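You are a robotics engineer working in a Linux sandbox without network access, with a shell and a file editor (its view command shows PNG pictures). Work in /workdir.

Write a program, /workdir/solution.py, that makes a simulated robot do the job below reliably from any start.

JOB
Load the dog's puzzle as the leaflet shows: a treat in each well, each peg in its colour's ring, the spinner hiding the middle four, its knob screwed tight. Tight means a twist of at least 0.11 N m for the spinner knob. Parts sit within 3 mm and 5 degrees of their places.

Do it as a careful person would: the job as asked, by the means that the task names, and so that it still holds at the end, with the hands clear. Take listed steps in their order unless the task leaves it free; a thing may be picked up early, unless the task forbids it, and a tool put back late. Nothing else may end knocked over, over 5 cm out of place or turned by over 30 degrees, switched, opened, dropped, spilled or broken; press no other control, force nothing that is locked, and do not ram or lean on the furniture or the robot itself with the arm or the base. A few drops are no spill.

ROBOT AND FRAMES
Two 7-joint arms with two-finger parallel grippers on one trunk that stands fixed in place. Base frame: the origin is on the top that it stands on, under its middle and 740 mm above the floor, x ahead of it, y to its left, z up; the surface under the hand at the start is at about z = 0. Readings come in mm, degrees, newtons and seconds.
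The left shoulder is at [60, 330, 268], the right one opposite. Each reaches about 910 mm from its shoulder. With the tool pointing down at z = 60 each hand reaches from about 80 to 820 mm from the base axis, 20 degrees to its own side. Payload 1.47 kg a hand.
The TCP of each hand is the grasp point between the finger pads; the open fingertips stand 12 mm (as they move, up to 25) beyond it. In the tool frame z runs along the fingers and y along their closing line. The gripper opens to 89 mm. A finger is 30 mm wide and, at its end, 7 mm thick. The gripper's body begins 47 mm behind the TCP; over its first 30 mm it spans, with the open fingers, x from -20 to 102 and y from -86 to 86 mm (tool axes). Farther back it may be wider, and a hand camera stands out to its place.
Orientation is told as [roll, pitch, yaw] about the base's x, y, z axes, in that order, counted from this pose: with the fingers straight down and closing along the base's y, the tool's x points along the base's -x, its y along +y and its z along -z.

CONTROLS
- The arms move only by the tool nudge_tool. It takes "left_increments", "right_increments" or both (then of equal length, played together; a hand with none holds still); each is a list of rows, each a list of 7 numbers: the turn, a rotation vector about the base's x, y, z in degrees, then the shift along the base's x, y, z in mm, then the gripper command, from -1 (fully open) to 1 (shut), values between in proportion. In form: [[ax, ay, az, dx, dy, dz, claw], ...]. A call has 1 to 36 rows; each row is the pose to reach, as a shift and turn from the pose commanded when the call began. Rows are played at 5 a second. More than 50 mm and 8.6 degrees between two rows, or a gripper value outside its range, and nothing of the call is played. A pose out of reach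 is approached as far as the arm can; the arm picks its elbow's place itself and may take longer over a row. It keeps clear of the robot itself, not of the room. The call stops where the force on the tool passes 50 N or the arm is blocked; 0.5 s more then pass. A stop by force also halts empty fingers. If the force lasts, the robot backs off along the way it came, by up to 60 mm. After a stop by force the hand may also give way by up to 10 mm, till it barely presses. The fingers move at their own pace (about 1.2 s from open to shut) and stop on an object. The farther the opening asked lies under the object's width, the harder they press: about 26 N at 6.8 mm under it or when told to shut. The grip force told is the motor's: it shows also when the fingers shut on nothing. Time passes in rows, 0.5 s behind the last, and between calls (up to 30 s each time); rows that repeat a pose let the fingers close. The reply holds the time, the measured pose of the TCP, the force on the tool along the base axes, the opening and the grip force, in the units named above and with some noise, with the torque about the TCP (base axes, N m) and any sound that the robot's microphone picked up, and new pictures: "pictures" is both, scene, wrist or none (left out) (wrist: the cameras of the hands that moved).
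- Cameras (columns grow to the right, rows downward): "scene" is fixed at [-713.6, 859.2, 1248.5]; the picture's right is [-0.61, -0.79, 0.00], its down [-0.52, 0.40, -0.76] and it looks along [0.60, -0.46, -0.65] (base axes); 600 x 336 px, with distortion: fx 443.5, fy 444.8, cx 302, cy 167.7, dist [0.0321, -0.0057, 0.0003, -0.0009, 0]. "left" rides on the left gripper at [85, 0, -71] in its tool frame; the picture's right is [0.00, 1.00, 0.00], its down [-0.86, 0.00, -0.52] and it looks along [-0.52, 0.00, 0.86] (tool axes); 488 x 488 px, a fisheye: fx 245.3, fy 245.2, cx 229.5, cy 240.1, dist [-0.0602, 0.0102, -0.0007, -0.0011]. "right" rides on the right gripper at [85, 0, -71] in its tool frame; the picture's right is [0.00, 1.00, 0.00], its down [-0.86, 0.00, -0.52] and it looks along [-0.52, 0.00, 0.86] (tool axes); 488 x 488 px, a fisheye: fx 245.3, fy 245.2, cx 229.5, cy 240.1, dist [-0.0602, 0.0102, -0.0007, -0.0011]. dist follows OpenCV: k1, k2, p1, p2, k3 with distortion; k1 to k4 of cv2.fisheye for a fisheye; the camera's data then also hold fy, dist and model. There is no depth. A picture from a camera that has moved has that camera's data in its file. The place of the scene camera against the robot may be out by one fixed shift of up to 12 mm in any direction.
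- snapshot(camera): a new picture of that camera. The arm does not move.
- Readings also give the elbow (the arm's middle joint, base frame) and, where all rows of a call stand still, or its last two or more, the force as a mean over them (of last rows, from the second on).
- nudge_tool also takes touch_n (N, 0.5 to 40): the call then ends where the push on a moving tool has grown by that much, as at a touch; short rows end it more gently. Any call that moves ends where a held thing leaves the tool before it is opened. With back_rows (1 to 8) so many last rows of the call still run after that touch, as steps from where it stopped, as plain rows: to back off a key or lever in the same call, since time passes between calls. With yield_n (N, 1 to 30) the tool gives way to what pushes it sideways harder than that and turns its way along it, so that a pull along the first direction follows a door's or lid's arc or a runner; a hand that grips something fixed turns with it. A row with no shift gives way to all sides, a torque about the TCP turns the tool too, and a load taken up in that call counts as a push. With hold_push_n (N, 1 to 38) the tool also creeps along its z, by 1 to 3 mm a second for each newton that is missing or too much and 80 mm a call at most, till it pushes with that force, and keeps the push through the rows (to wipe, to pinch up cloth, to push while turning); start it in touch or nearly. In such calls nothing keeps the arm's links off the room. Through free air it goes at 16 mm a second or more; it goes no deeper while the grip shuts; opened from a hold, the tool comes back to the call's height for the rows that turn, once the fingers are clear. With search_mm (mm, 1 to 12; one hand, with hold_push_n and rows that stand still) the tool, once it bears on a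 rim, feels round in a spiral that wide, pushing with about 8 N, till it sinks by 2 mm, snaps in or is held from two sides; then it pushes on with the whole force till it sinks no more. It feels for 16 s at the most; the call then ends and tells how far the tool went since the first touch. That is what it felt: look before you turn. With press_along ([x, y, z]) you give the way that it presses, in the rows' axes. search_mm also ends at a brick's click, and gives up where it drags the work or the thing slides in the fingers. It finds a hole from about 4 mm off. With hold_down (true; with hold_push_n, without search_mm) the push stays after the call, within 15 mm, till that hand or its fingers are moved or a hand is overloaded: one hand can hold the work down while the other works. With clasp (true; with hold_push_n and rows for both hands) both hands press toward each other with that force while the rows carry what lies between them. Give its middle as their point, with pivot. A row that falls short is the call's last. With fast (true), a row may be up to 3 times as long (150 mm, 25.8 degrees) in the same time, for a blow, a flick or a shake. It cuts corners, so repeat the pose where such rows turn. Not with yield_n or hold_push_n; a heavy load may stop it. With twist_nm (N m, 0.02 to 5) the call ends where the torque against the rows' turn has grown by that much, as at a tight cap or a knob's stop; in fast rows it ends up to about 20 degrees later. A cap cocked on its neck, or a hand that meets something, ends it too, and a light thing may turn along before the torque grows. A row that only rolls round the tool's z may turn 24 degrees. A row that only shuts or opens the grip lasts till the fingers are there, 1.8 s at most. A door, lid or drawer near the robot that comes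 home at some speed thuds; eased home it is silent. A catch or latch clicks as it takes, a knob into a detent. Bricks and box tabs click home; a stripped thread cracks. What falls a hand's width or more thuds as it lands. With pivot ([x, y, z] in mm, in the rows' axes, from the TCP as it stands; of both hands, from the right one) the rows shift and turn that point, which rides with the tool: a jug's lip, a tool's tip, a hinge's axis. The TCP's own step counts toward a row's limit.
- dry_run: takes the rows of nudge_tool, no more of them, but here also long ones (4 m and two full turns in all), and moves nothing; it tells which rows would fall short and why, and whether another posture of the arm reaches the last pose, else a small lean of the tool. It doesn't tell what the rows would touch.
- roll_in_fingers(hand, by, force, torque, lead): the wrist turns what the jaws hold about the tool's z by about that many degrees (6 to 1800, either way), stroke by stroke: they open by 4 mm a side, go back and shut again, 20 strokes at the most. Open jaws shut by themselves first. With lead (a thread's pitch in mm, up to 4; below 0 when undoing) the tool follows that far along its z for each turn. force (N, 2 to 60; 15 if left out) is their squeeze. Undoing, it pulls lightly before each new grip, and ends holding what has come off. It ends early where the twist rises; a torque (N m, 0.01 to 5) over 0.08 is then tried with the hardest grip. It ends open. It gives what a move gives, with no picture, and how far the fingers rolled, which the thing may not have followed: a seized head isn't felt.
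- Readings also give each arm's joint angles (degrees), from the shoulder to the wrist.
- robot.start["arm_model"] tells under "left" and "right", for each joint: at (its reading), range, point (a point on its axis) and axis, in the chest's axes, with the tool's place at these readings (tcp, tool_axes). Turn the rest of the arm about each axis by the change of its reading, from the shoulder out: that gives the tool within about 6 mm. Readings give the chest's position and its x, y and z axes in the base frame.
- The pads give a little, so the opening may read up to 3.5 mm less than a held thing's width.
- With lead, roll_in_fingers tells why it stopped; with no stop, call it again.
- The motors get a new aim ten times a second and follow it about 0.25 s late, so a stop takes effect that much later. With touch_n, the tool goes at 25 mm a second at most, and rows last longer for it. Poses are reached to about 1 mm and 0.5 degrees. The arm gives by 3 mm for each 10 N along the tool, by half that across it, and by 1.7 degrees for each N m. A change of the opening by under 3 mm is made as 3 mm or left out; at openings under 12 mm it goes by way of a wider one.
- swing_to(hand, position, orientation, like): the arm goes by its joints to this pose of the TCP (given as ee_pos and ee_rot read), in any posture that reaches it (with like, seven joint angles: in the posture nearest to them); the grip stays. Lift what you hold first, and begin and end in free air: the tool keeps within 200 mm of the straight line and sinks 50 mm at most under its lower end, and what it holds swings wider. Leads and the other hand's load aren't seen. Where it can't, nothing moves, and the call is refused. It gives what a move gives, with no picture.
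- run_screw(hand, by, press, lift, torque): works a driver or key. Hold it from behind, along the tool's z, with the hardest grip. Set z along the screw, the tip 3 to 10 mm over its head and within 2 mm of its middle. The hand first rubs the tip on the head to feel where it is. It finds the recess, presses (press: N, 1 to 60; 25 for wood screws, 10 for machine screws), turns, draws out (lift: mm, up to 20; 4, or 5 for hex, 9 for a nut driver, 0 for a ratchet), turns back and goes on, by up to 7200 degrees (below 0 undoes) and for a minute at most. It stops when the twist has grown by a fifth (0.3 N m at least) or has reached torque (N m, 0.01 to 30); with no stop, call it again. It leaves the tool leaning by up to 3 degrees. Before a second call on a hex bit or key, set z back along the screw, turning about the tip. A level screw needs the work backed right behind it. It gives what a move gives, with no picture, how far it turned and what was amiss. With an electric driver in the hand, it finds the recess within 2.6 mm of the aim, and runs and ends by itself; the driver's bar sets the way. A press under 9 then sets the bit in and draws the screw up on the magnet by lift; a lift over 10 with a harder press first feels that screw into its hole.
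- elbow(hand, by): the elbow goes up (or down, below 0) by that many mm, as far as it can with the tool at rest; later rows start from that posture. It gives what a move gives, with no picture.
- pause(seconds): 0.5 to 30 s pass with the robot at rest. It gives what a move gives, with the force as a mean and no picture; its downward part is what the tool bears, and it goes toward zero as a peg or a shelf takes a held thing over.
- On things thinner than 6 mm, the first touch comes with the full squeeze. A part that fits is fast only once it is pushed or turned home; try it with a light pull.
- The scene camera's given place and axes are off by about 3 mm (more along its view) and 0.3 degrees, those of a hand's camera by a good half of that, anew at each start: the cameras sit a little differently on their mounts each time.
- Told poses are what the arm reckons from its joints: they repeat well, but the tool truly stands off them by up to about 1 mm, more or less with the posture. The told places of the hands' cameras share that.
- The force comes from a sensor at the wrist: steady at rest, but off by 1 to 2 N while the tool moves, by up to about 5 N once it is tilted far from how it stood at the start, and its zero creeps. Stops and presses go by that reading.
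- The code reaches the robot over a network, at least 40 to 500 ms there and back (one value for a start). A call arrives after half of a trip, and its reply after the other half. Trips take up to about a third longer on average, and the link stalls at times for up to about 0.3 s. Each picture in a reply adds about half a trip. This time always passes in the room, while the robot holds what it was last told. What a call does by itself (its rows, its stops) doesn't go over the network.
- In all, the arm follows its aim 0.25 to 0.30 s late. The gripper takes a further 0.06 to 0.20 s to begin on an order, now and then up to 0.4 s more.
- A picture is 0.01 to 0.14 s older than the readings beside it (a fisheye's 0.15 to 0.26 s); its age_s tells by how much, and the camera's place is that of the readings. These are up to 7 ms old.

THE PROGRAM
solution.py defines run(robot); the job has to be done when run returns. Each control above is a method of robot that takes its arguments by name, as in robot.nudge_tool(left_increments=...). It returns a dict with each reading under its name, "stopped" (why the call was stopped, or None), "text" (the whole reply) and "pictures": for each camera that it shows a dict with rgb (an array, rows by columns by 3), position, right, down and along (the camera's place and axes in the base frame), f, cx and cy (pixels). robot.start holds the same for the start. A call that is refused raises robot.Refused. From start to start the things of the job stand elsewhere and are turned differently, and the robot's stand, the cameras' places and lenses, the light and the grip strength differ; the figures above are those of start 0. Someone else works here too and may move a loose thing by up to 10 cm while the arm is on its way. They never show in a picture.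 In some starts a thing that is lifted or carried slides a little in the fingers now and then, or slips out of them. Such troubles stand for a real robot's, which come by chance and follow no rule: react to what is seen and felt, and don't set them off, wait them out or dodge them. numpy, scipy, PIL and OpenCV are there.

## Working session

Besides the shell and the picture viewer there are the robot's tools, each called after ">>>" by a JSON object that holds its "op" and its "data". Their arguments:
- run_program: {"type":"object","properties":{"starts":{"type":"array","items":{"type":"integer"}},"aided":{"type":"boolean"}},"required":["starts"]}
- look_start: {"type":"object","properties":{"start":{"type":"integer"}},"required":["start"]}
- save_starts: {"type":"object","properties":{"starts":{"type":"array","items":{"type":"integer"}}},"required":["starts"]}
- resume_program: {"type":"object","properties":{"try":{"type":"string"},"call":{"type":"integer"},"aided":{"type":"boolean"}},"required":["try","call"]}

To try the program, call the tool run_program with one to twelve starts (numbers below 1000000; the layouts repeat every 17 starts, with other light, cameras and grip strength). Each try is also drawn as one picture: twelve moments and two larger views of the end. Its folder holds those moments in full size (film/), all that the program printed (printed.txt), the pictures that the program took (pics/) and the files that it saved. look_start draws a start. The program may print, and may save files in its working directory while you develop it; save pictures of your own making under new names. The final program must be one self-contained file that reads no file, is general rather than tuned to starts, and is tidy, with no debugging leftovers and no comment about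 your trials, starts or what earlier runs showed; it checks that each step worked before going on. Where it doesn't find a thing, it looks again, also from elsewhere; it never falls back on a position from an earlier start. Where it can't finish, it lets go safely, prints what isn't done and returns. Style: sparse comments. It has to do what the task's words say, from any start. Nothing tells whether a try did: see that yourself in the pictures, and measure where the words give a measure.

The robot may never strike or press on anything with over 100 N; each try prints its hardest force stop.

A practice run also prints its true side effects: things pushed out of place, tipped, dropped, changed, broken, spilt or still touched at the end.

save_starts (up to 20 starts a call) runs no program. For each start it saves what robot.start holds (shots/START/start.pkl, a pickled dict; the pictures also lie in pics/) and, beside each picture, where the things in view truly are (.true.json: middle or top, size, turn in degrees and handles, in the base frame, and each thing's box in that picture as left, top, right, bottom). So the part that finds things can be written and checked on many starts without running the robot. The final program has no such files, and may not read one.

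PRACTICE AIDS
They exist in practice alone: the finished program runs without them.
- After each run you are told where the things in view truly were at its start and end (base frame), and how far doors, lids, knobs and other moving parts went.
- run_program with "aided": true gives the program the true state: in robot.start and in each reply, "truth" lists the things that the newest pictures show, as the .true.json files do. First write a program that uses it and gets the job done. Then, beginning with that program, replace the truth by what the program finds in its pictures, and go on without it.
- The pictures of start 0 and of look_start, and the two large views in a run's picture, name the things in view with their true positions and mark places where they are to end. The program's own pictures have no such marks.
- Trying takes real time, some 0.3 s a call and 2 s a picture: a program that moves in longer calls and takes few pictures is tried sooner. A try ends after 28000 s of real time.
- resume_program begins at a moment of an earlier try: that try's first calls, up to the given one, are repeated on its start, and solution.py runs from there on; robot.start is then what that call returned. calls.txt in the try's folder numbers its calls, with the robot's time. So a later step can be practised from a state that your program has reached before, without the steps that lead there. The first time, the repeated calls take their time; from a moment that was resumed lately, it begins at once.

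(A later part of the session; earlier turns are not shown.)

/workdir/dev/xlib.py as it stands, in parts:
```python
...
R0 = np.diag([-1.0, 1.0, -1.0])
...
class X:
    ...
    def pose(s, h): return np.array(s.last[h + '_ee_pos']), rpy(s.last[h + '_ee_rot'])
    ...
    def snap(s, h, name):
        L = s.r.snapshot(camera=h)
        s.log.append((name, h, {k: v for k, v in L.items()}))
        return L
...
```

```bash
cd /workdir; ls runs/003_start13 runs/003_start13/film; cut -c1-900 runs/003_start13/printed.txt | sed -n 2,200p | head -130; tail -8 runs/003_start13/calls.txt
```

```text
runs/003_start13:
calls.txt
film
film.png
log.pkl
pics
printed.txt
solution.py

runs/003_start13/film:
00_0s.png
01_15s.png
02_21s.png
03_32s.png
04_43s.png
05_54s.png
06_60s.png
07_71s.png
08_83s.png
09_94s.png
10_100s.png
11_107s.png
right [295. -14. 200.] (0, 0, 0) -> [294.9, -13.9, 199.7] [-0.1, 0.1, -0.1] [0.1, 0.0, 0.0] 88.9 0.1 None t 2.0
right [295. -14. 130.] (0, 0, 0) -> [294.9, -13.9, 130.2] [-0.1, 0.1, -0.1] [0.1, 0.0, 0.1] 88.9 0.1 None t 3.8
right [285.    3.3 130. ] (0, 0, 60) -> [284.8, 3.1, 130.4] [0.0, -0.2, 60.4] [0.1, 0.0, 0.0] 88.9 0.0 None t 7.3
right [265.    3.3 130. ] (0, 0, 120) -> [266.2, 4.2, 130.1] [0.1, 0.0, 110.1] [0.1, 0.1, -0.2] 88.9 0.1 None t 9.9
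right [292.3 -24.  130. ] (0, 0, -30) -> [292.3, -24.5, 130.8] [0.0, 0.0, -30.0] [0.0, 0.0, -0.1] 88.9 0.0 None t 14.9
right [245. -14. 110.] (0, 0, 0) -> [245.1, -14.7, 110.0] [-0.1, 0.1, -0.3] [0.1, 0.1, 0.0] 88.9 0.0 None t 17.1
right [345. -14. 110.] (0, 0, 0) -> [344.8, -14.1, 109.5] [0.0, 0.1, 0.0] [0.0, -0.1, -0.1] 88.9 0.1 None t 19.1
taken
dict_keys(['stopped', 'text', 'taken', 'truth', 'pictures'])
right [ 295. -124.  110.] (0, 0, 0) -> [294.7, -123.2, 109.9] [0.1, 0.1, 0.0] [0.2, 0.1, 0.0] 88.9 0.0 None t 21.3
right [ 345. -124.   80.] (0, 0, 0) -> [345.3, -124.6, 79.8] [0.0, 0.1, 0.1] [0.0, 0.0, 0.0] 88.9 0.0 None t 23.0
right [ 345. -124.  150.] (0, 0, 0) -> [344.7, -123.9, 151.0] [0.2, -0.1, 0.1] [0.1, 0.1, 0.1] 88.9 0.0 None t 24.4
right [ 300. -352.  150.] (0, 0, 0) -> [300.3, -352.1, 149.2] [-0.1, 0.0, 0.1] [0.0, 0.1, -0.1] 88.9 0.1 None t 26.7
right [ 300. -352.   80.] (0, 0, 0) -> [299.6, -351.1, 80.8] [-0.1, 0.0, 0.1] [0.0, 0.0, 0.0] 88.9 0.1 None t 28.5
right [ 300. -352.   40.] (0, 0, 0) -> [300.2, -352.6, 40.0] [-0.1, 0.0, 0.1] [0.2, 0.1, 0.1] 88.9 0.0 None t 30.3
right [ 300. -352.   22.] (0, 0, 0) -> [300.0, -352.3, 21.7] [-0.1, 0.0, -0.4] [0.1, 0.1, 0.0] 88.9 0.2 None t 31.9
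right [ 300. -352.   90.] (0, 0, 0) -> [300.1, -351.2, 89.8] [0.4, -0.2, 0.1] [-0.1, 0.1, 0.0] 88.9 0.0 None t 33.4
right [ 360. -352.   90.] (0, 0, 0) -> [360.0, -352.7, 90.3] [-0.1, 0.1, 0.1] [0.0, 0.0, -0.1] 88.9 0.1 None t 34.9
right [ 240. -352.   90.] (0, 0, 0) -> [240.2, -351.2, 89.3] [-0.1, -0.1, 0.1] [-0.2, -0.1, 0.1] 88.9 0.0 None t 36.7
right [ 240. -352.   22.] (0, 0, 0) -> [240.1, -351.4, 80.1] [-0.1, 0.1, 0.1] [0.1, 0.0, 0.3] 88.9 0.1 None t 37.6
right [ 240. -352.  150.] (0, 0, 0) -> [239.9, -352.3, 149.6] [-0.2, -0.1, -0.3] [0.2, 0.1, -0.4] 88.9 0.0 None t 38.9
right [ 422. -243.  150.] (0, 0, 0) -> [422.2, -242.5, 150.5] [0.2, 0.0, 0.0] [-0.1, 0.2, 0.0] 88.9 0.0 None t 41.3
right [ 422. -243.   80.] (0, 0, 0) -> [421.2, -243.3, 80.3] [0.2, 0.0, 0.0] [0.0, 0.1, 0.2] 88.9 0.1 None t 43.0
right [ 422. -243.   40.] (0, 0, 0) -> [422.5, -243.0, 39.2] [-0.1, -0.2, 0.0] [0.1, 0.1, 0.0] 88.9 0.0 None t 44.9
right [ 422. -243.   22.] (0, 0, 0) -> [422.4, -242.9, 22.4] [0.1, 0.1, 0.0] [0.0, 0.2, 0.2] 88.9 0.1 None t 46.4
right [ 422. -243.   90.] (0, 0, 0) -> [421.2, -243.0, 90.4] [0.1, 0.0, 0.0] [0.0, 0.2, 0.3] 88.9 0.0 None t 47.8
right [ 482. -243.   90.] (0, 0, 0) -> [483.1, -243.3, 89.6] [0.1, 0.2, 0.0] [-0.1, 0.2, 0.2] 88.9 0.1 None t 49.3
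right [ 362. -243.   90.] (0, 0, 0) -> [361.5, -243.0, 90.8] [-0.3, -0.4, 0.1] [0.2, 0.2, 0.1] 88.9 0.1 None t 51.1
right [ 362. -243.   22.] (0, 0, 0) -> [361.2, -242.7, 20.7] [-0.2, 0.2, 0.0] [-0.1, 0.2, 0.1] 88.9 0.1 None t 52.6
right [ 362. -243.  150.] (0, 0, 0) -> [362.0, -243.4, 150.6] [0.2, 0.1, 0.0] [0.2, 0.4, 0.0] 88.9 0.1 None t 54.4
right [ 250 -200  150] (0, 0, 0) -> [249.7, -200.0, 150.0] [0.1, -0.2, 0.1] [0.0, 0.0, -0.1] 88.9 0.0 None t 56.0
right [ 250 -200   35] (0, 0, 0) -> [252.4, -195.1, 43.4] [2.3, -0.3, 0.3] [-2.8, 5.2, 22.9] 90.1 1.3 None t 58.2
right [ 250 -200    5] (0, 0, 0) -> [252.3, -194.0, 44.3] [2.9, -0.2, 0.2] [0.0, 0.6, 4.6] 89.7 1.9 stopped in row 2 (right hand): the force on the tool changed by as much as was asked; the commanded pose now lies on the row's line, as far along as the tool got t 59.4
right [ 250 -200   35] (0, 0, 0) -> [253.6, -191.7, 46.4] [2.9, -0.4, 0.2] [-0.8, 17.8, 31.3] 77.5 19.7 None t 61.5
right [ 250 -200    5] (0, 0, 0) -> [253.7, -189.9, 47.4] [3.5, -0.3, 0.0] [-0.1, 2.3, 6.5] 71.4 2.7 stopped in row 3 (right hand): the force on the tool changed by as much as was asked; the commanded pose now lies on the row's line, as far along as the tool got t 62.7
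right [ 250 -200   35] (0, 0, 0) -> [249.7, -202.6, 34.1] [-0.4, -0.2, 0.1] [-1.5, -3.8, 5.1] 55.9 0.0 None t 64.8
right [ 250 -200    5] (0, 0, 0) -> [249.7, -203.0, 34.4] [-0.4, -0.3, 0.1] [-1.1, -3.4, 4.3] 55.5 0.0 stopped in row 2 (right hand): the force on the tool changed by as much as was asked; the commanded pose now lies on the row's line, as far along as the tool got t 65.8
right [ 250 -200   35] (0, 0, 0) -> [250.4, -199.3, 35.5] [0.0, 0.1, 0.1] [-1.0, -3.8, 5.0] 45.6 0.1 None t 68.0
right [ 250 -200    5] (0, 0, 0) -> [250.4, -199.7, 36.2] [-0.1, 0.1, 0.1] [-0.2, -2.5, 1.6] 45.2 0.1 stopped in row 1 (right hand): the force on the tool changed by as much as was asked; the commanded pose now lies on the row's line, as far along as the tool got t 68.9
right [ 250 -200   35] (0, 0, 0) -> [249.4, -200.1, 34.3] [-0.1, 0.1, 0.0] [-0.4, -4.1, 0.7] 34.6 0.0 None t 71.0
right [ 250 -200    5] (0, 0, 0) -> [249.5, -200.3, 33.9] [-0.1, 0.1, 0.0] [0.6, -1.6, -0.4] 35.0 0.0 stopped in row 2 (right hand): the force on the tool changed by as much as was asked; the commanded pose now lies on the row's line, as far along as the tool got t 72.2
right [ 250 -200   35] (0, 0, 0) -> [250.2, -198.8, 34.7] [-0.1, 0.1, 0.0] [0.0, 0.2, 0.1] 25.8 0.1 None t 74.4
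right [ 250 -200    5] (0, 0, 0) -> [250.4, -198.6, 24.9] [-0.1, 0.1, 0.0] [0.2, 0.1, 0.4] 25.8 0.0 stopped in row 7 (right hand): the force on the tool changed by as much as was asked; the commanded pose now lies on the row's line, as far along as the tool got t 76.5
right [ 250 -200   35] (0, 0, 0) -> [249.4, -201.0, 35.1] [-0.1, 0.1, 0.0] [0.1, 0.2, -0.1] 14.8 0.1 None t 78.7
right [ 250 -200    5] (0, 0, 0) -> [250.0, -200.2, 25.0] [-0.1, 0.1, 0.0] [0.2, 0.1, 0.7] 14.8 0.0 stopped in row 8 (right hand): the force on the tool changed by as much as was asked; the commanded pose now lies on the row's line, as far along as the tool got t 80.8
t: 80.8
left_ee_pos: [395.0, 241.0, 321.1]
left_ee_rot: [0.0, -0.1, 0.1]
left_force: [0.1, 0.2, 0.4]
left_ft_torque: [0.0, 0.01, -0.02]
left_opening: 88.9
left_gripper_force: 0.1
left_joint angles: [81.8, -44.0, -46.2, 124.4, -30.2, 89.4, -134.7]
left_elbow: [72.0, 511.1, 503.9]
right_ee_pos: [250.0, -200.2, 25.0]
right_ee_rot: [-0.1, 0.1, 0.0]
right_force: [0.2, 0.1, 0.7]
right_ft_torque: [-0.01, 0.04, 0.0]
right_opening: 14.8
right_gripper_force: 0.0
right_joint angles: [95.2, -60.4, -83.2, 170.0, -77.7, 62.2, -96.1]
right_elbow: [135.1, -576.0, 417.9]
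right joints allow a turn about the tool's z of: [340.0, -80.0]
chest position: [0.0, -0.1, 268.0]
chest axes: [[1.0, 0.0, 0.0], [0.0, 1.0, 0.0], [0.0, 0.0, 1.0]]
stopped in row 8 (right hand): the force on the tool changed by as much as was asked; the commanded pose now lies on the row's line, as far along as the tool got
right [ 250 -200  200] (0, 0, 0) -> [249.5, -199.9, 199.5] [0.3, -0.4, 0.0] [0.3, 0.1, 0.1] 14.8 0.1 None t 82.8
{'stopped': None, 'text': 'right hand would fall short: row 4, 5, 6 (row 4: joint 2, 4 at its end (1 is at the shoulder); short by 9.0 mm and 0.0 degrees; no clear posture reaches the last pose from here; it does with the tool turned by [-30.0, 0.0, 0.0] degrees about the base axes)', 'right hand would fall short': 'row 4, 5, 6 (row 4: joint 2, 4 at its end (1 is at the shoulder); short by 9.0 mm and 0.0 degrees; no clear posture reaches the last pose from here; it does with the tool turned by [-30.0, 0.0, 0.0] degrees about the base axes)', 'truth': [{'name': 'dog puzzle board', 'centre': [275.0, -14.0, 39.0], 'size': [310.0, 190.0, 77.0], 'yaw': -93.0, 'tilt': 0, 'foot_top_z': [0.0, 77.0]}, {'name': 'dog treat', 'centre': [214.0, 414.0, 12.0], 'size': [26.0, 26.0, 16.0], 'yaw': -81.0, 'tilt': 0, 'foot_top_z': [4.0, 20.0]}, {'name': 'dog treat', 'centre': [218.0, 359.0, 12.0], 'size': [
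{'stopped': None, 'text': 'right hand would fall short: row 8, 9, 10, 11, 12 (row 8: joint 2, 4 at its end (1 is at the shoulder); short by 10.0 mm and 3.0 degrees; no clear posture reaches the last pose from here; it does with the tool turned by [-15.0, 0.0, 0.0] degrees about the base axes)', 'right hand would fall short': 'row 8, 9, 10, 11, 12 (row 8: joint 2, 4 at its end (1 is at the shoulder); short by 10.0 mm and 3.0 degrees; no clear posture reaches the last pose from here; it does with the tool turned by [-15.0, 0.0, 0.0] degrees about the base axes)', 'truth': [{'name': 'dog puzzle board', 'centre': [275.0, -14.0, 39.0], 'size': [310.0, 190.0, 77.0], 'yaw': -93.0, 'tilt': 0, 'foot_top_z': [0.0, 77.0]}, {'name': 'dog treat', 'centre': [214.0, 414.0, 12.0], 'size': [26.0, 26.0, 16.0], 'yaw': -81.0, 'tilt': 0, 'foot_top_z': [4.0, 20.0]}, {'name': 'dog treat', 'centre': [218.0, 359
left [493. 381. 150.] (0, 0, 0) -> [493.0, 381.0, 150.0] [0.0, -0.1, 0.1] [0.1, 0.3, 0.0] 88.9 0.1 None t 85.6
left [493. 381.  80.] (0, 0, 0) -> [492.7, 380.4, 79.5] [0.0, -0.1, 0.1] [0.5, 0.2, 0.5] 88.9 0.1 None t 87.4
left [493. 381.  42.] (0, 0, 0) -> [492.7, 381.6, 42.3] [-0.1, 0.3, -0.3] [0.3, 0.3, 0.2] 88.9 0.1 None t 89.0
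left [553. 381.  90.] (0, 0, 0) -> [553.2, 380.7, 90.5] [0.2, -0.2, 0.1] [0.2, 0.3, 0.3] 88.9 0.0 None t 90.8
left [433. 381.  42.] (0, 0, 0) -> [433.3, 381.3, 41.7] [-0.1, -0.1, 0.1] [0.4, 0.7, 0.3] 88.9 0.1 None t 92.9
left [433. 381. 150.] (0, 0, 0) -> [433.2, 380.9, 150.1] [0.1, -0.1, 0.1] [0.0, 0.2, 0.0] 88.9 0.0 None t 94.5
left [276. 366. 150.] (0, 0, 0) -> [275.9, 366.3, 149.0] [0.0, 0.2, -0.3] [0.3, 0.2, 0.1] 88.9 0.1 None t 96.4
left [276. 366.  80.] (0, 0, 0) -> [276.0, 365.5, 80.6] [0.0, 0.3, 0.2] [0.2, 0.3, -0.1] 88.9 0.0 None t 98.3
left [276. 366.  42.] (0, 0, 0) -> [275.5, 366.2, 42.4] [-0.2, -0.2, -0.3] [0.4, 0.1, -0.2] 88.9 0.1 None t 99.8
left [336. 366.  90.] (0, 0, 0) -> [336.9, 366.3, 89.9] [0.0, 0.1, 0.2] [0.3, 0.2, -0.2] 88.9 0.2 None t 101.6
left [216. 366.  42.] (0, 0, 0) -> [238.4, 365.7, 51.2] [0.0, 0.0, 0.2] [0.3, 0.3, -0.1] 88.9 0.1 None t 103.4
left [216. 366. 150.] (0, 0, 0) -> [238.7, 366.0, 51.3] [0.0, 0.1, 0.2] [0.2, 0.3, 0.0] 88.9 0.0 None t 104.6
left [295. -14. 150.] (0, 0, -30) -> [238.9, 364.5, 51.4] [0.0, 0.1, -0.2] [0.3, 0.7, 0.4] 88.9 0.1 None t 105.5
left [295. -14. 150.] (0, 0, 30) -> [238.7, 364.4, 51.4] [0.0, 0.1, -0.2] [0.3, 0.3, 0.1] 88.9 0.0 None t 106.7
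93 101.8 s snapshot
94 103.4 s nudge_tool
95 103.6 s snapshot
96 104.6 s nudge_tool
97 105.5 s nudge_tool
98 105.7 s snapshot
99 106.7 s nudge_tool
100 106.9 s snapshot
```

```bash
cd /workdir; cat > dev/mont.py <<'EOF'
import numpy as np, cv2
def mont(ims, n, path, scale=1):
    ims=[cv2.resize(np.ascontiguousarray(i),None,fx=scale,fy=scale,interpolation=cv2.INTER_CUBIC if scale>1 else cv2.INTER_AREA) if scale!=1 else i for i in ims]
    while len(ims)%n: ims.append(np.zeros_like(ims[0]))
    M=np.vstack([np.hstack(ims[i:i+n]) for i in range(0,len(ims),n)])
    cv2.imwrite(path,M[:,:,::-1])
EOF
python3 -c "
import pickle,sys
sys.path.insert(0,'dev')
from mont import *
L=pickle.load(open('runs/003_start13/log.pkl','rb'))
for i,(n,h,r) in enumerate(L): print(i,n,h,r['pictures'][h]['position'],r['pictures'][h]['age_s'])
mont([r['pictures'][h]['rgb'][:400] for n,h,r in L if n=='board'][:9],3,'dev/a.png')
mont([r['pictures'][h]['rgb'][60:380,70:390] for n,h,r in L if n in('peg','knob')],4,'dev/b.png',1.4)
mont([r['pictures'][h]['rgb'][60:380,70:390] for n,h,r in L if n in('spinner','treat')][:9],3,'dev/c.png',1.6)
" | head -3
```

```text
0 board right [210.7 -13.4 270.6] 0.232
1 board right [210.8 -13.7 201.1] 0.239
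2 board right [243.7 -70.6 200.2] 0.255
```

View /workdir/dev/a.png

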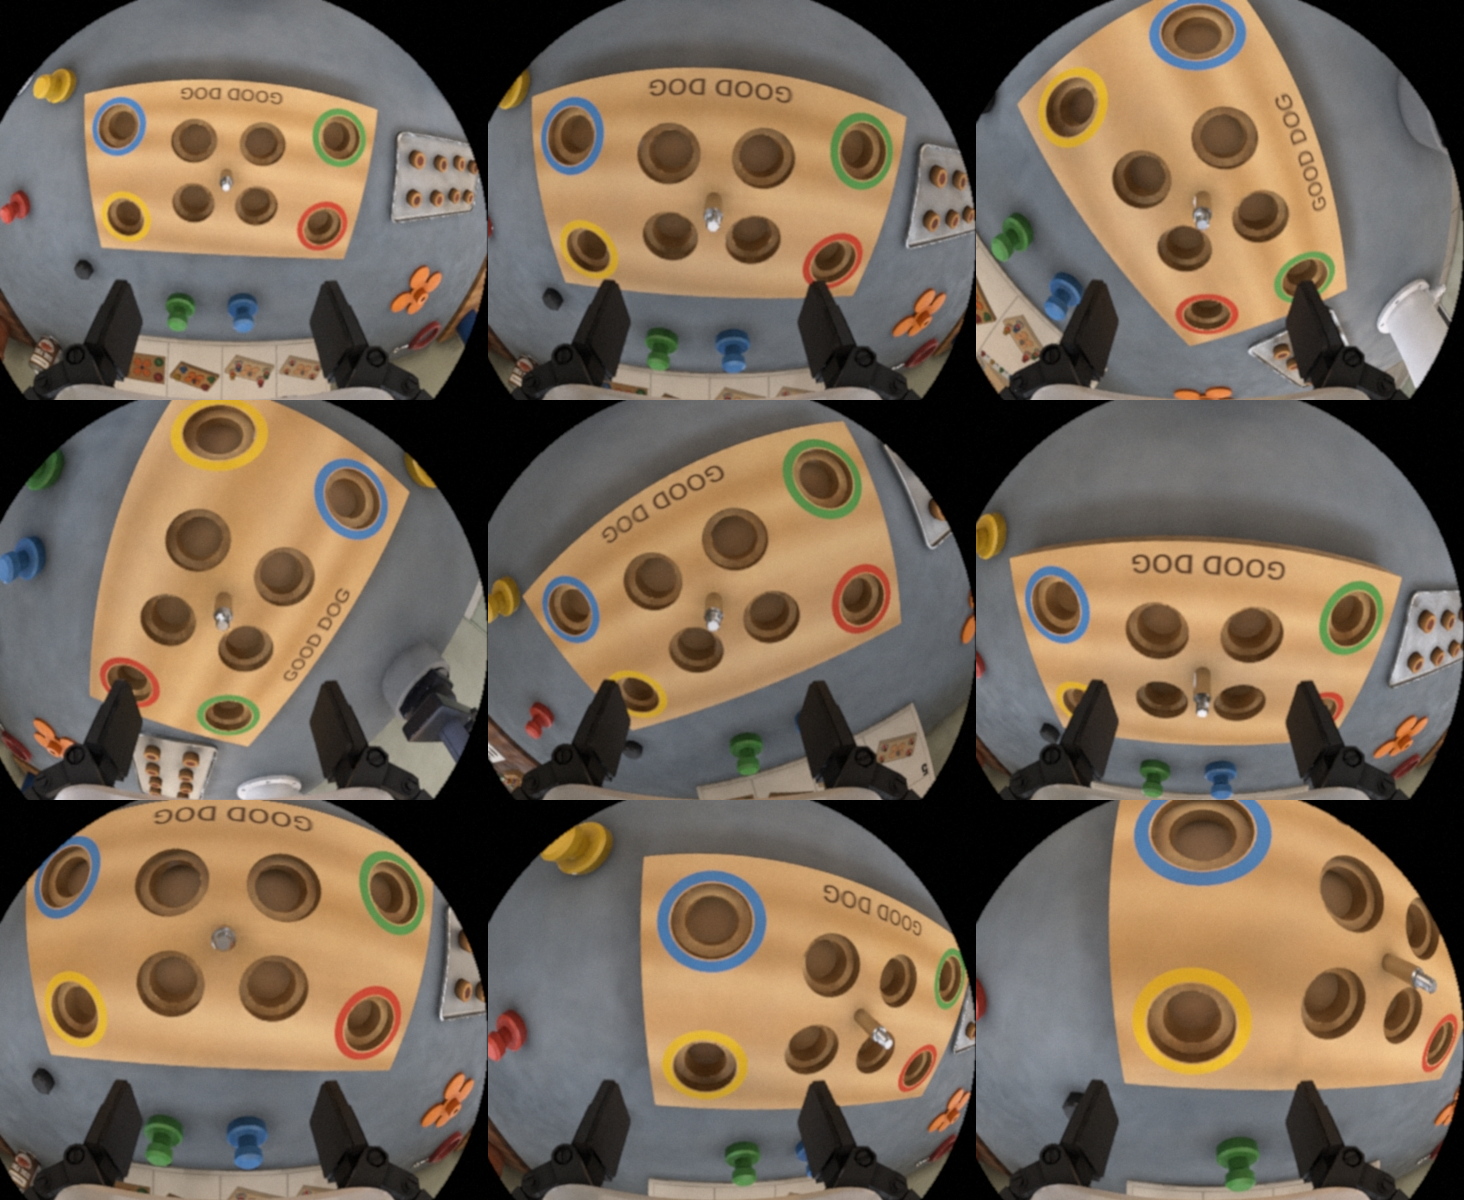

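View /workdir/dev/b.png

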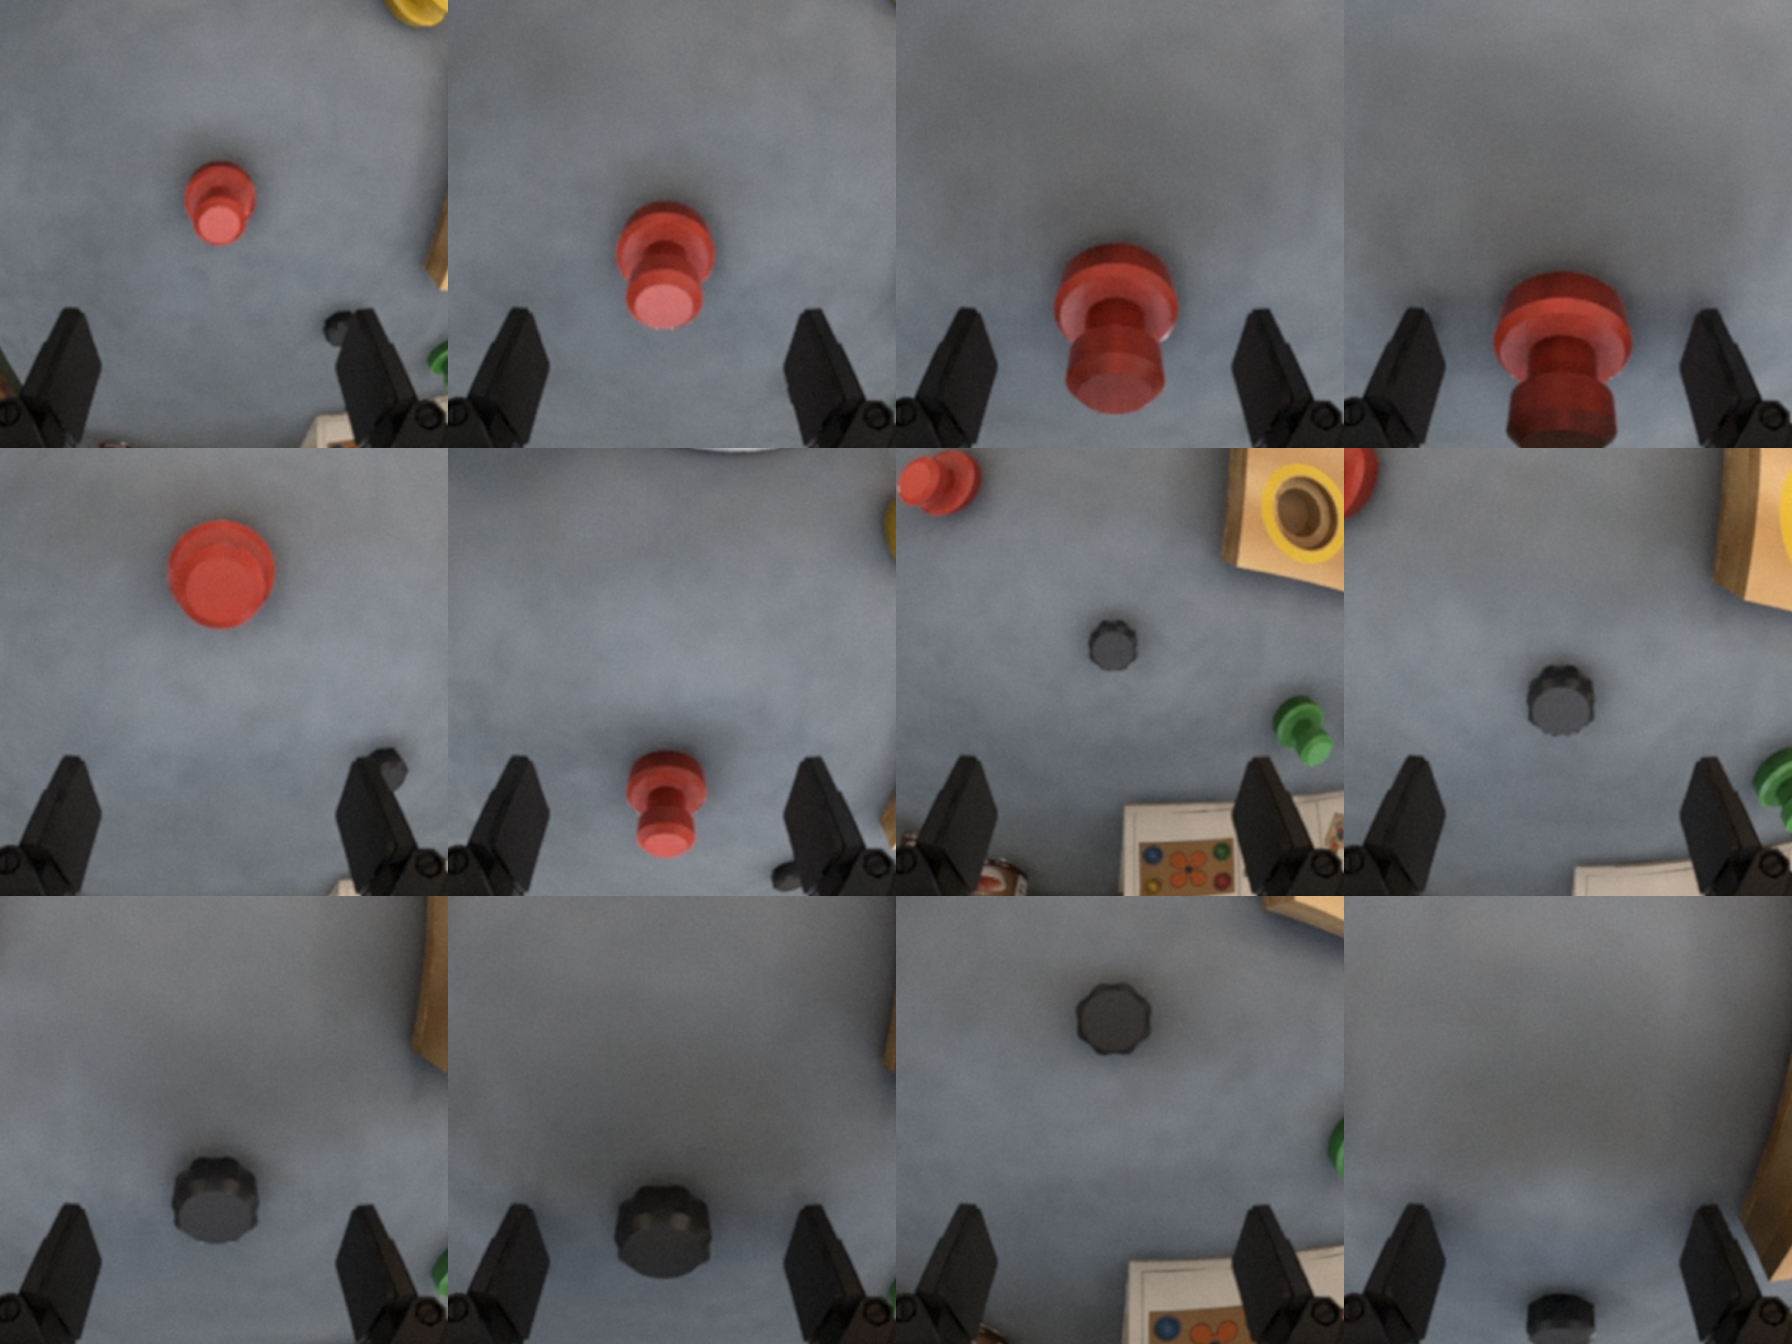

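View /workdir/dev/c.png

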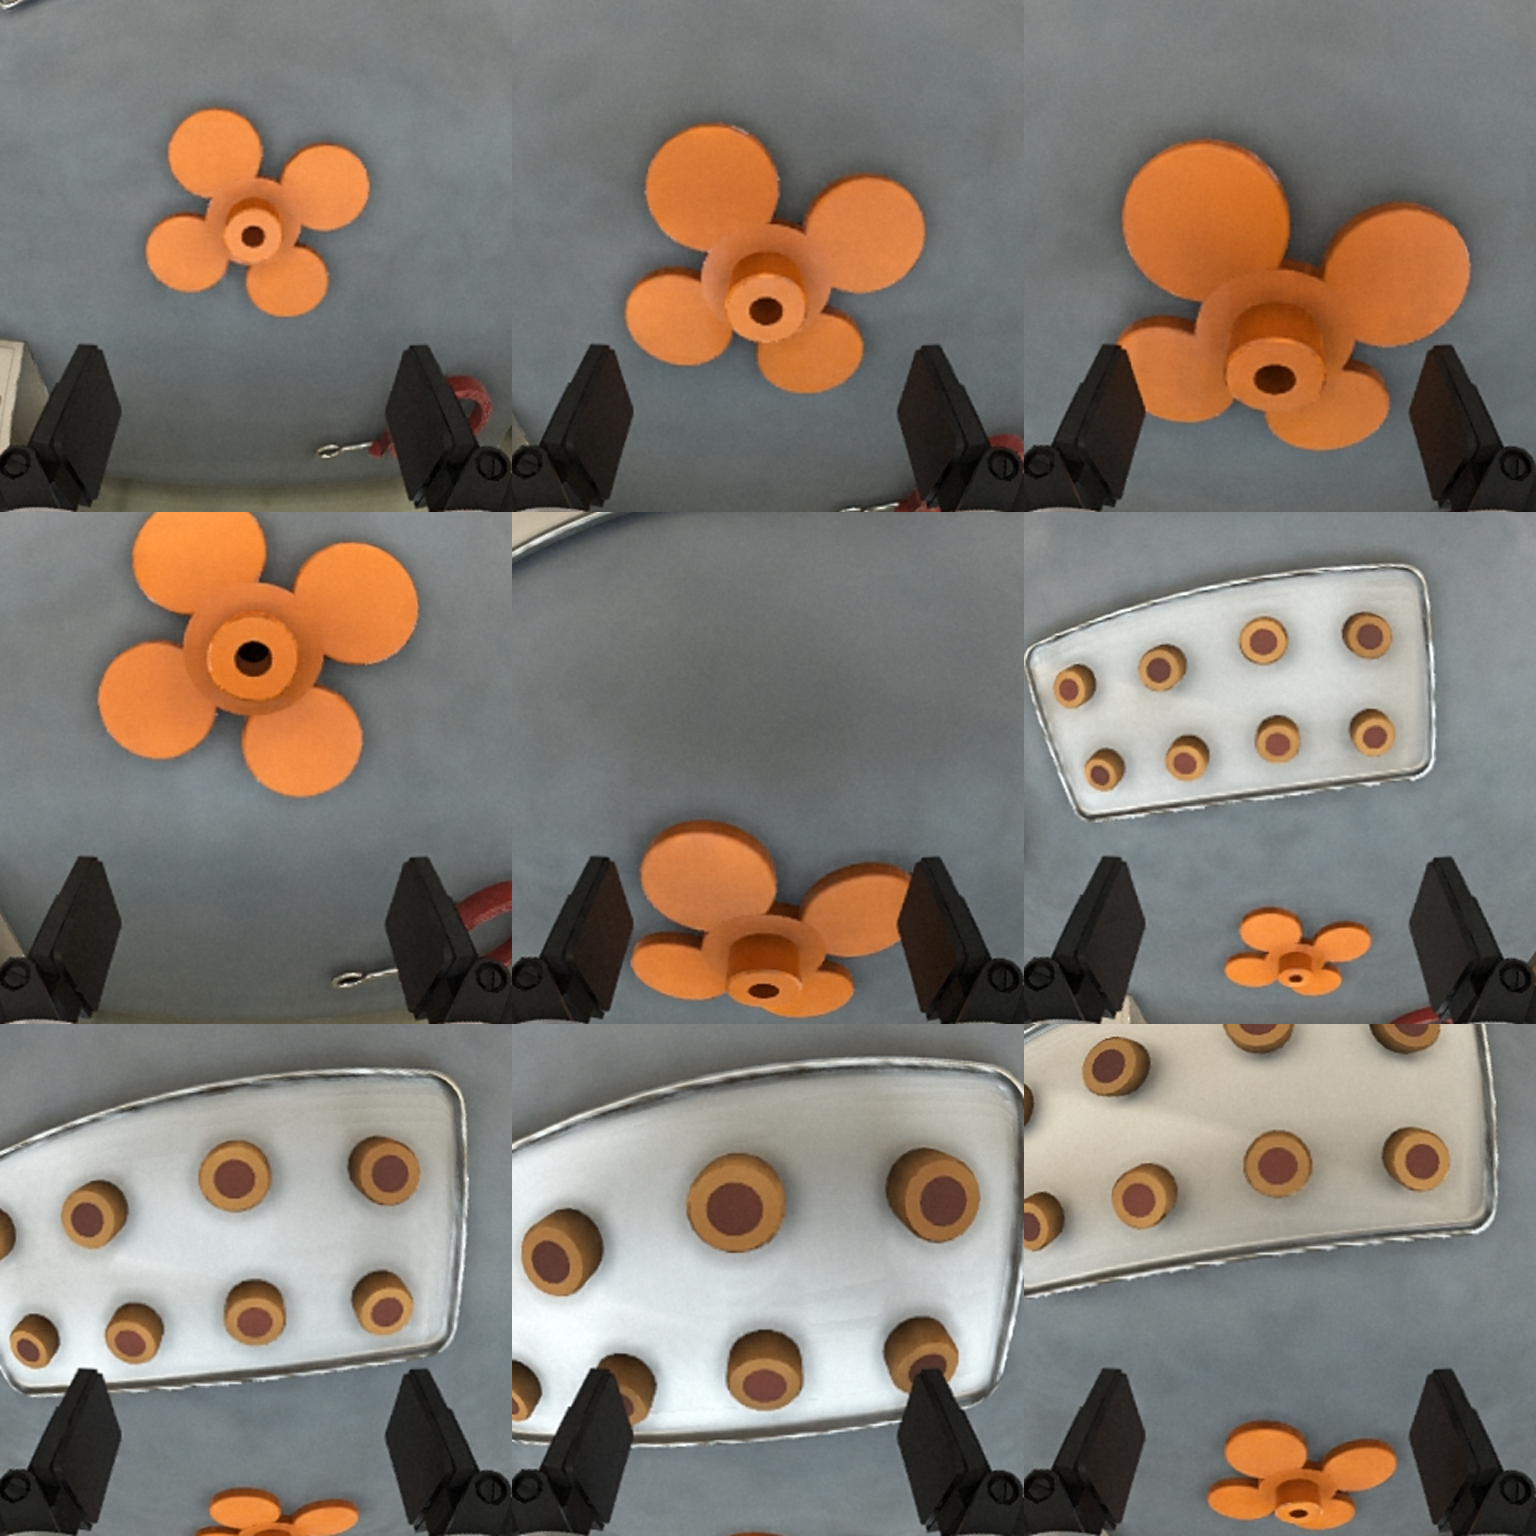

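```bash
cd /workdir; cat > dev/cam0.py <<'EOF'
import numpy as np, cv2, pickle
from scipy.spatial.transform import Rotation as Rot
from scipy import ndimage as ndi
class Cam:
    def __init__(s,p):
        s.rgb=p['rgb']; s.c=np.array(p['position'],float)
        R=np.array([p['right'],p['down'],p['along']],float); u,_,vt=np.linalg.svd(R); s.R=u@vt
        s.f=np.array([p['f'],p['fy']]); s.pp=np.array([p['cx'],p['cy']]); s.k=np.array(p['dist'])
    def proj(s,P,d=None):
        q=(np.asarray(P,float)-s.c)@s.R.T
        if d is not None: q=(q-d[:3])@Rot.from_rotvec(d[3:6],degrees=True).as_matrix()
        r=np.hypot(q[...,0],q[...,1])+1e-12; t=np.arctan2(r,q[...,2]); t2=t*t
        td=t*(1+t2*(s.k[0]+t2*(s.k[1]+t2*(s.k[2]+t2*s.k[3]))))
        return q[...,:2]*(td/r)[...,None]*s.f+s.pp
    def ortho(s,c,z,half,res,yaw=0,d=None):
        a=np.arange(-half[0],half[0],res); b=np.arange(-half[1],half[1],res)
        A,B=np.meshgrid(a,b); cy,sy=np.cos(np.radians(yaw)),np.sin(np.radians(yaw))
        P=np.stack([c[0]+cy*A+sy*B,c[1]+sy*A-cy*B,np.full(A.shape,z)],-1)
        uv=s.proj(P,d).astype(np.float32)
        return cv2.remap(s.rgb,uv[...,0],uv[...,1],cv2.INTER_CUBIC)
EOF
cat > dev/t1.py <<'EOF'
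import sys; sys.path.insert(0,'dev')
from cam0 import *; from mont import *
L=pickle.load(open('runs/003_start13/log.pkl','rb'))
B=[Cam(r['pictures'][h]) for n,h,r in L if n=='board'][:9]
for z in range(26,42,2):
    O=[c.ortho([275,-14],z,(150,90),1,-93).astype(float) for c in B[:5]]
    O=[o[...,0]/(o.sum(-1)+1) for o in O]
    print(z,np.mean(np.abs(np.array(O)-np.median(O,0))))
ims=[]
for c in [B[1],B[6]]:
    o=c.ortho([275,-14],32,(165,100),0.25,-93)
    for x in range(-160,161,10):
        cv2.line(o,(int((x+165)*4),395),(int((x+165)*4),405 if x%50 else 420),(0,0,0),1)
    for y in range(-100,101,10):
        cv2.line(o,(655,int((y+100)*4)),(665 if y%50 else 680,int((y+100)*4)),(0,0,0),1)
    ims.append(o)
mont(ims,1,'dev/a.png')
EOF
python3 dev/t1.py
```

```text
26 0.013589947783348792
28 0.013051281075069001
30 0.012484159677462867
32 0.011956099323009058
34 0.011527525494183864
36 0.011312647236200684
38 0.01141522041568645
40 0.012023088445830804
```

View /workdir/dev/a.png

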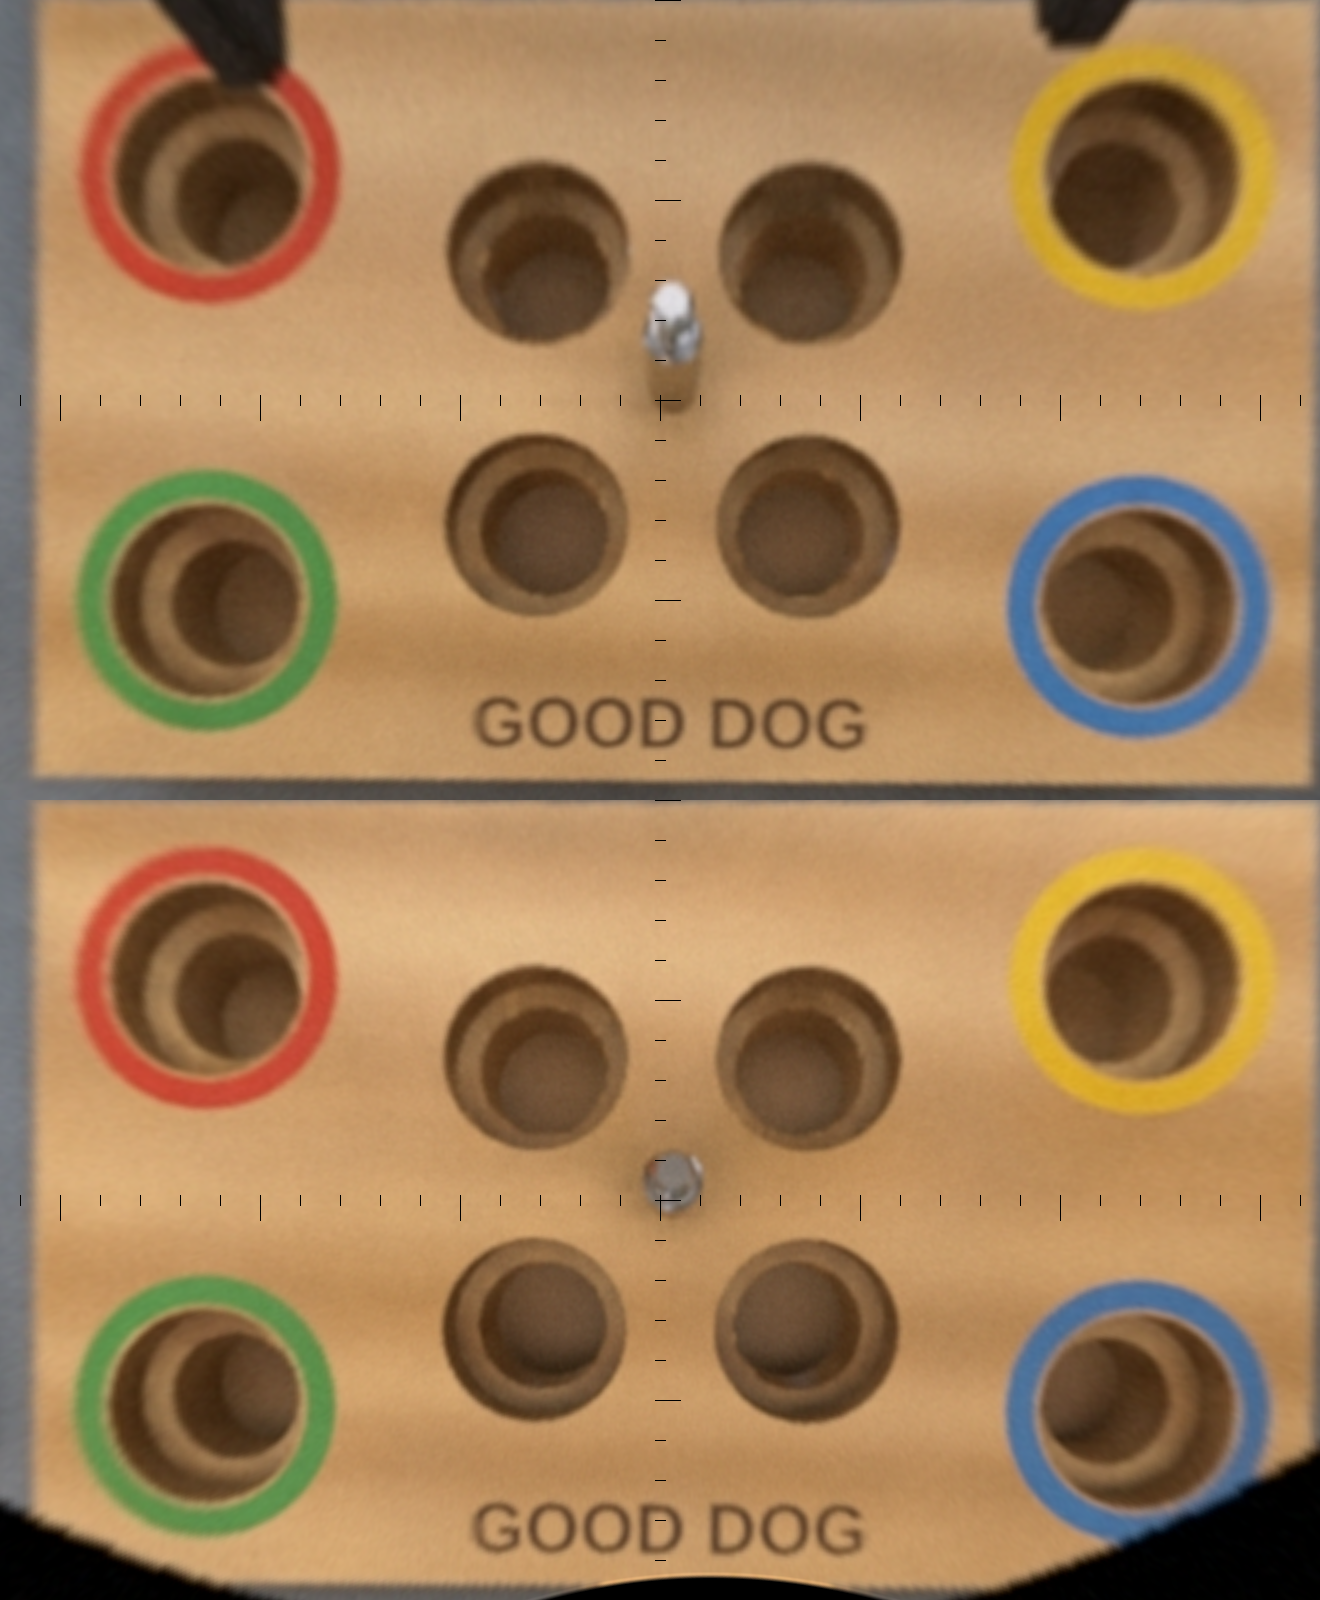

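```bash
cd /workdir; cat dev/xlib.py > solution.py; cat >> solution.py <<'EOF'
import time
def ori(yaw, tilt=0):
    return Rot.from_euler('z', yaw, degrees=True).as_matrix() @ Rot.from_euler('y', -tilt, degrees=True).as_matrix() @ R0
def path(x, h, ways, claw):
    p0, Ra = x.pose(h)
    return [[*Rot.from_matrix(ori(w[3], w[4]) @ Ra.T).as_rotvec(degrees=True), *(np.array(w[:3]) - p0), claw] for w in ways]
def move(x, h, a, b, claw=0):
    a, b = np.array(a, float), np.array(b, float)
    n = int(max(1, np.linalg.norm((b - a)[:3]) / 40 + 1, np.linalg.norm((b - a)[3:]) / 8 + 1))
    W = [a + (b - a) * k / n for k in range(1, n + 1)]
    for i in range(0, n, 20):
        x.last = x.r.nudge_tool(**{h + '_increments': path(x, h, W[i:i + 20], claw)})
    L = x.last
    print('MOVE', b, L[h + '_ee_pos'], L[h + '_ee_rot'], L[h + '_joint angles'], L[h + '_elbow'], L['stopped'], L['t'], [k + ':' + str(v) for k, v in L.items() if 'short' in k or 'allow' in k])
    return b
def run(robot):
    x = X(robot); h = 'left'
    cur = [*robot.start['left_ee_pos'], 0, 0]
    cur = move(x, h, cur, [380, 330, 160, 0, 0])
    for yaw in [0, 45, 90, 135, 180, 225, 270]:
        cur = move(x, h, cur, [380, 330, 160, yaw, 0])
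        for tilt in ([0] if yaw not in (0, 180) else [0, 10, 20] if yaw == 180 else [0, -10, -20, -30]):
            for z in (100, 34):
                W = [[300, 330, z, yaw, tilt]] + [[60 + r, 330, z, yaw, tilt] for r in range(230, 79, -10)]
                t = time.time()
                d = robot.dry_run(left_increments=path(x, h, W, 0))
                s = d['text']
                print(yaw, tilt, z, round(time.time() - t, 2), s[s.find('(') :] if '(' in s else s)
    cur = move(x, h, cur, [380, 330, 160, 180, 0])
    for r in (220, 180, 160, 140, 120, 110):
        b = move(x, h, cur, [60 + r, 330, 60, 180, 0]); cur = [*x.last['left_ee_pos'], 180, 0]
    x.snap('scene', 's')
    cur = move(x, h, cur, [380, 330, 160, 180, 0])
    for r in (220, 180, 160, 140, 120, 110, 100):
        b = move(x, h, cur, [60 + r, 330, 60, 180, 15]); cur = [*x.last['left_ee_pos'], 180, 15]
    x.snap('scene', 's')
    cur = move(x, h, cur, [380, 330, 160, 180, 0])
    cur = move(x, h, cur, [350, 100, 160, 180, 0])
    cur = move(x, h, cur, [300, 330, 160, 180, 0])
    for like in ([0, 0, 0, 160, 170, -30, 0], [0, 0, 0, 160, -170, -30, 0]):
        try:
            x.last = L = robot.swing_to(hand=h, position=[260, 330, 160], orientation=[0, 0, 180], like=like)
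            print(L['text'])
        except robot.Refused as e: print('refused', e)
    for z in (100, 34):
        W = [[300, 330, z, 180, 0]] + [[60 + r, 330, z, 180, 0] for r in range(230, 79, -10)]
        s = robot.dry_run(left_increments=path(x, h, W, 0))['text']; print(s)
    x.snap('scene', 's')
EOF

```

```text
(no output)
```

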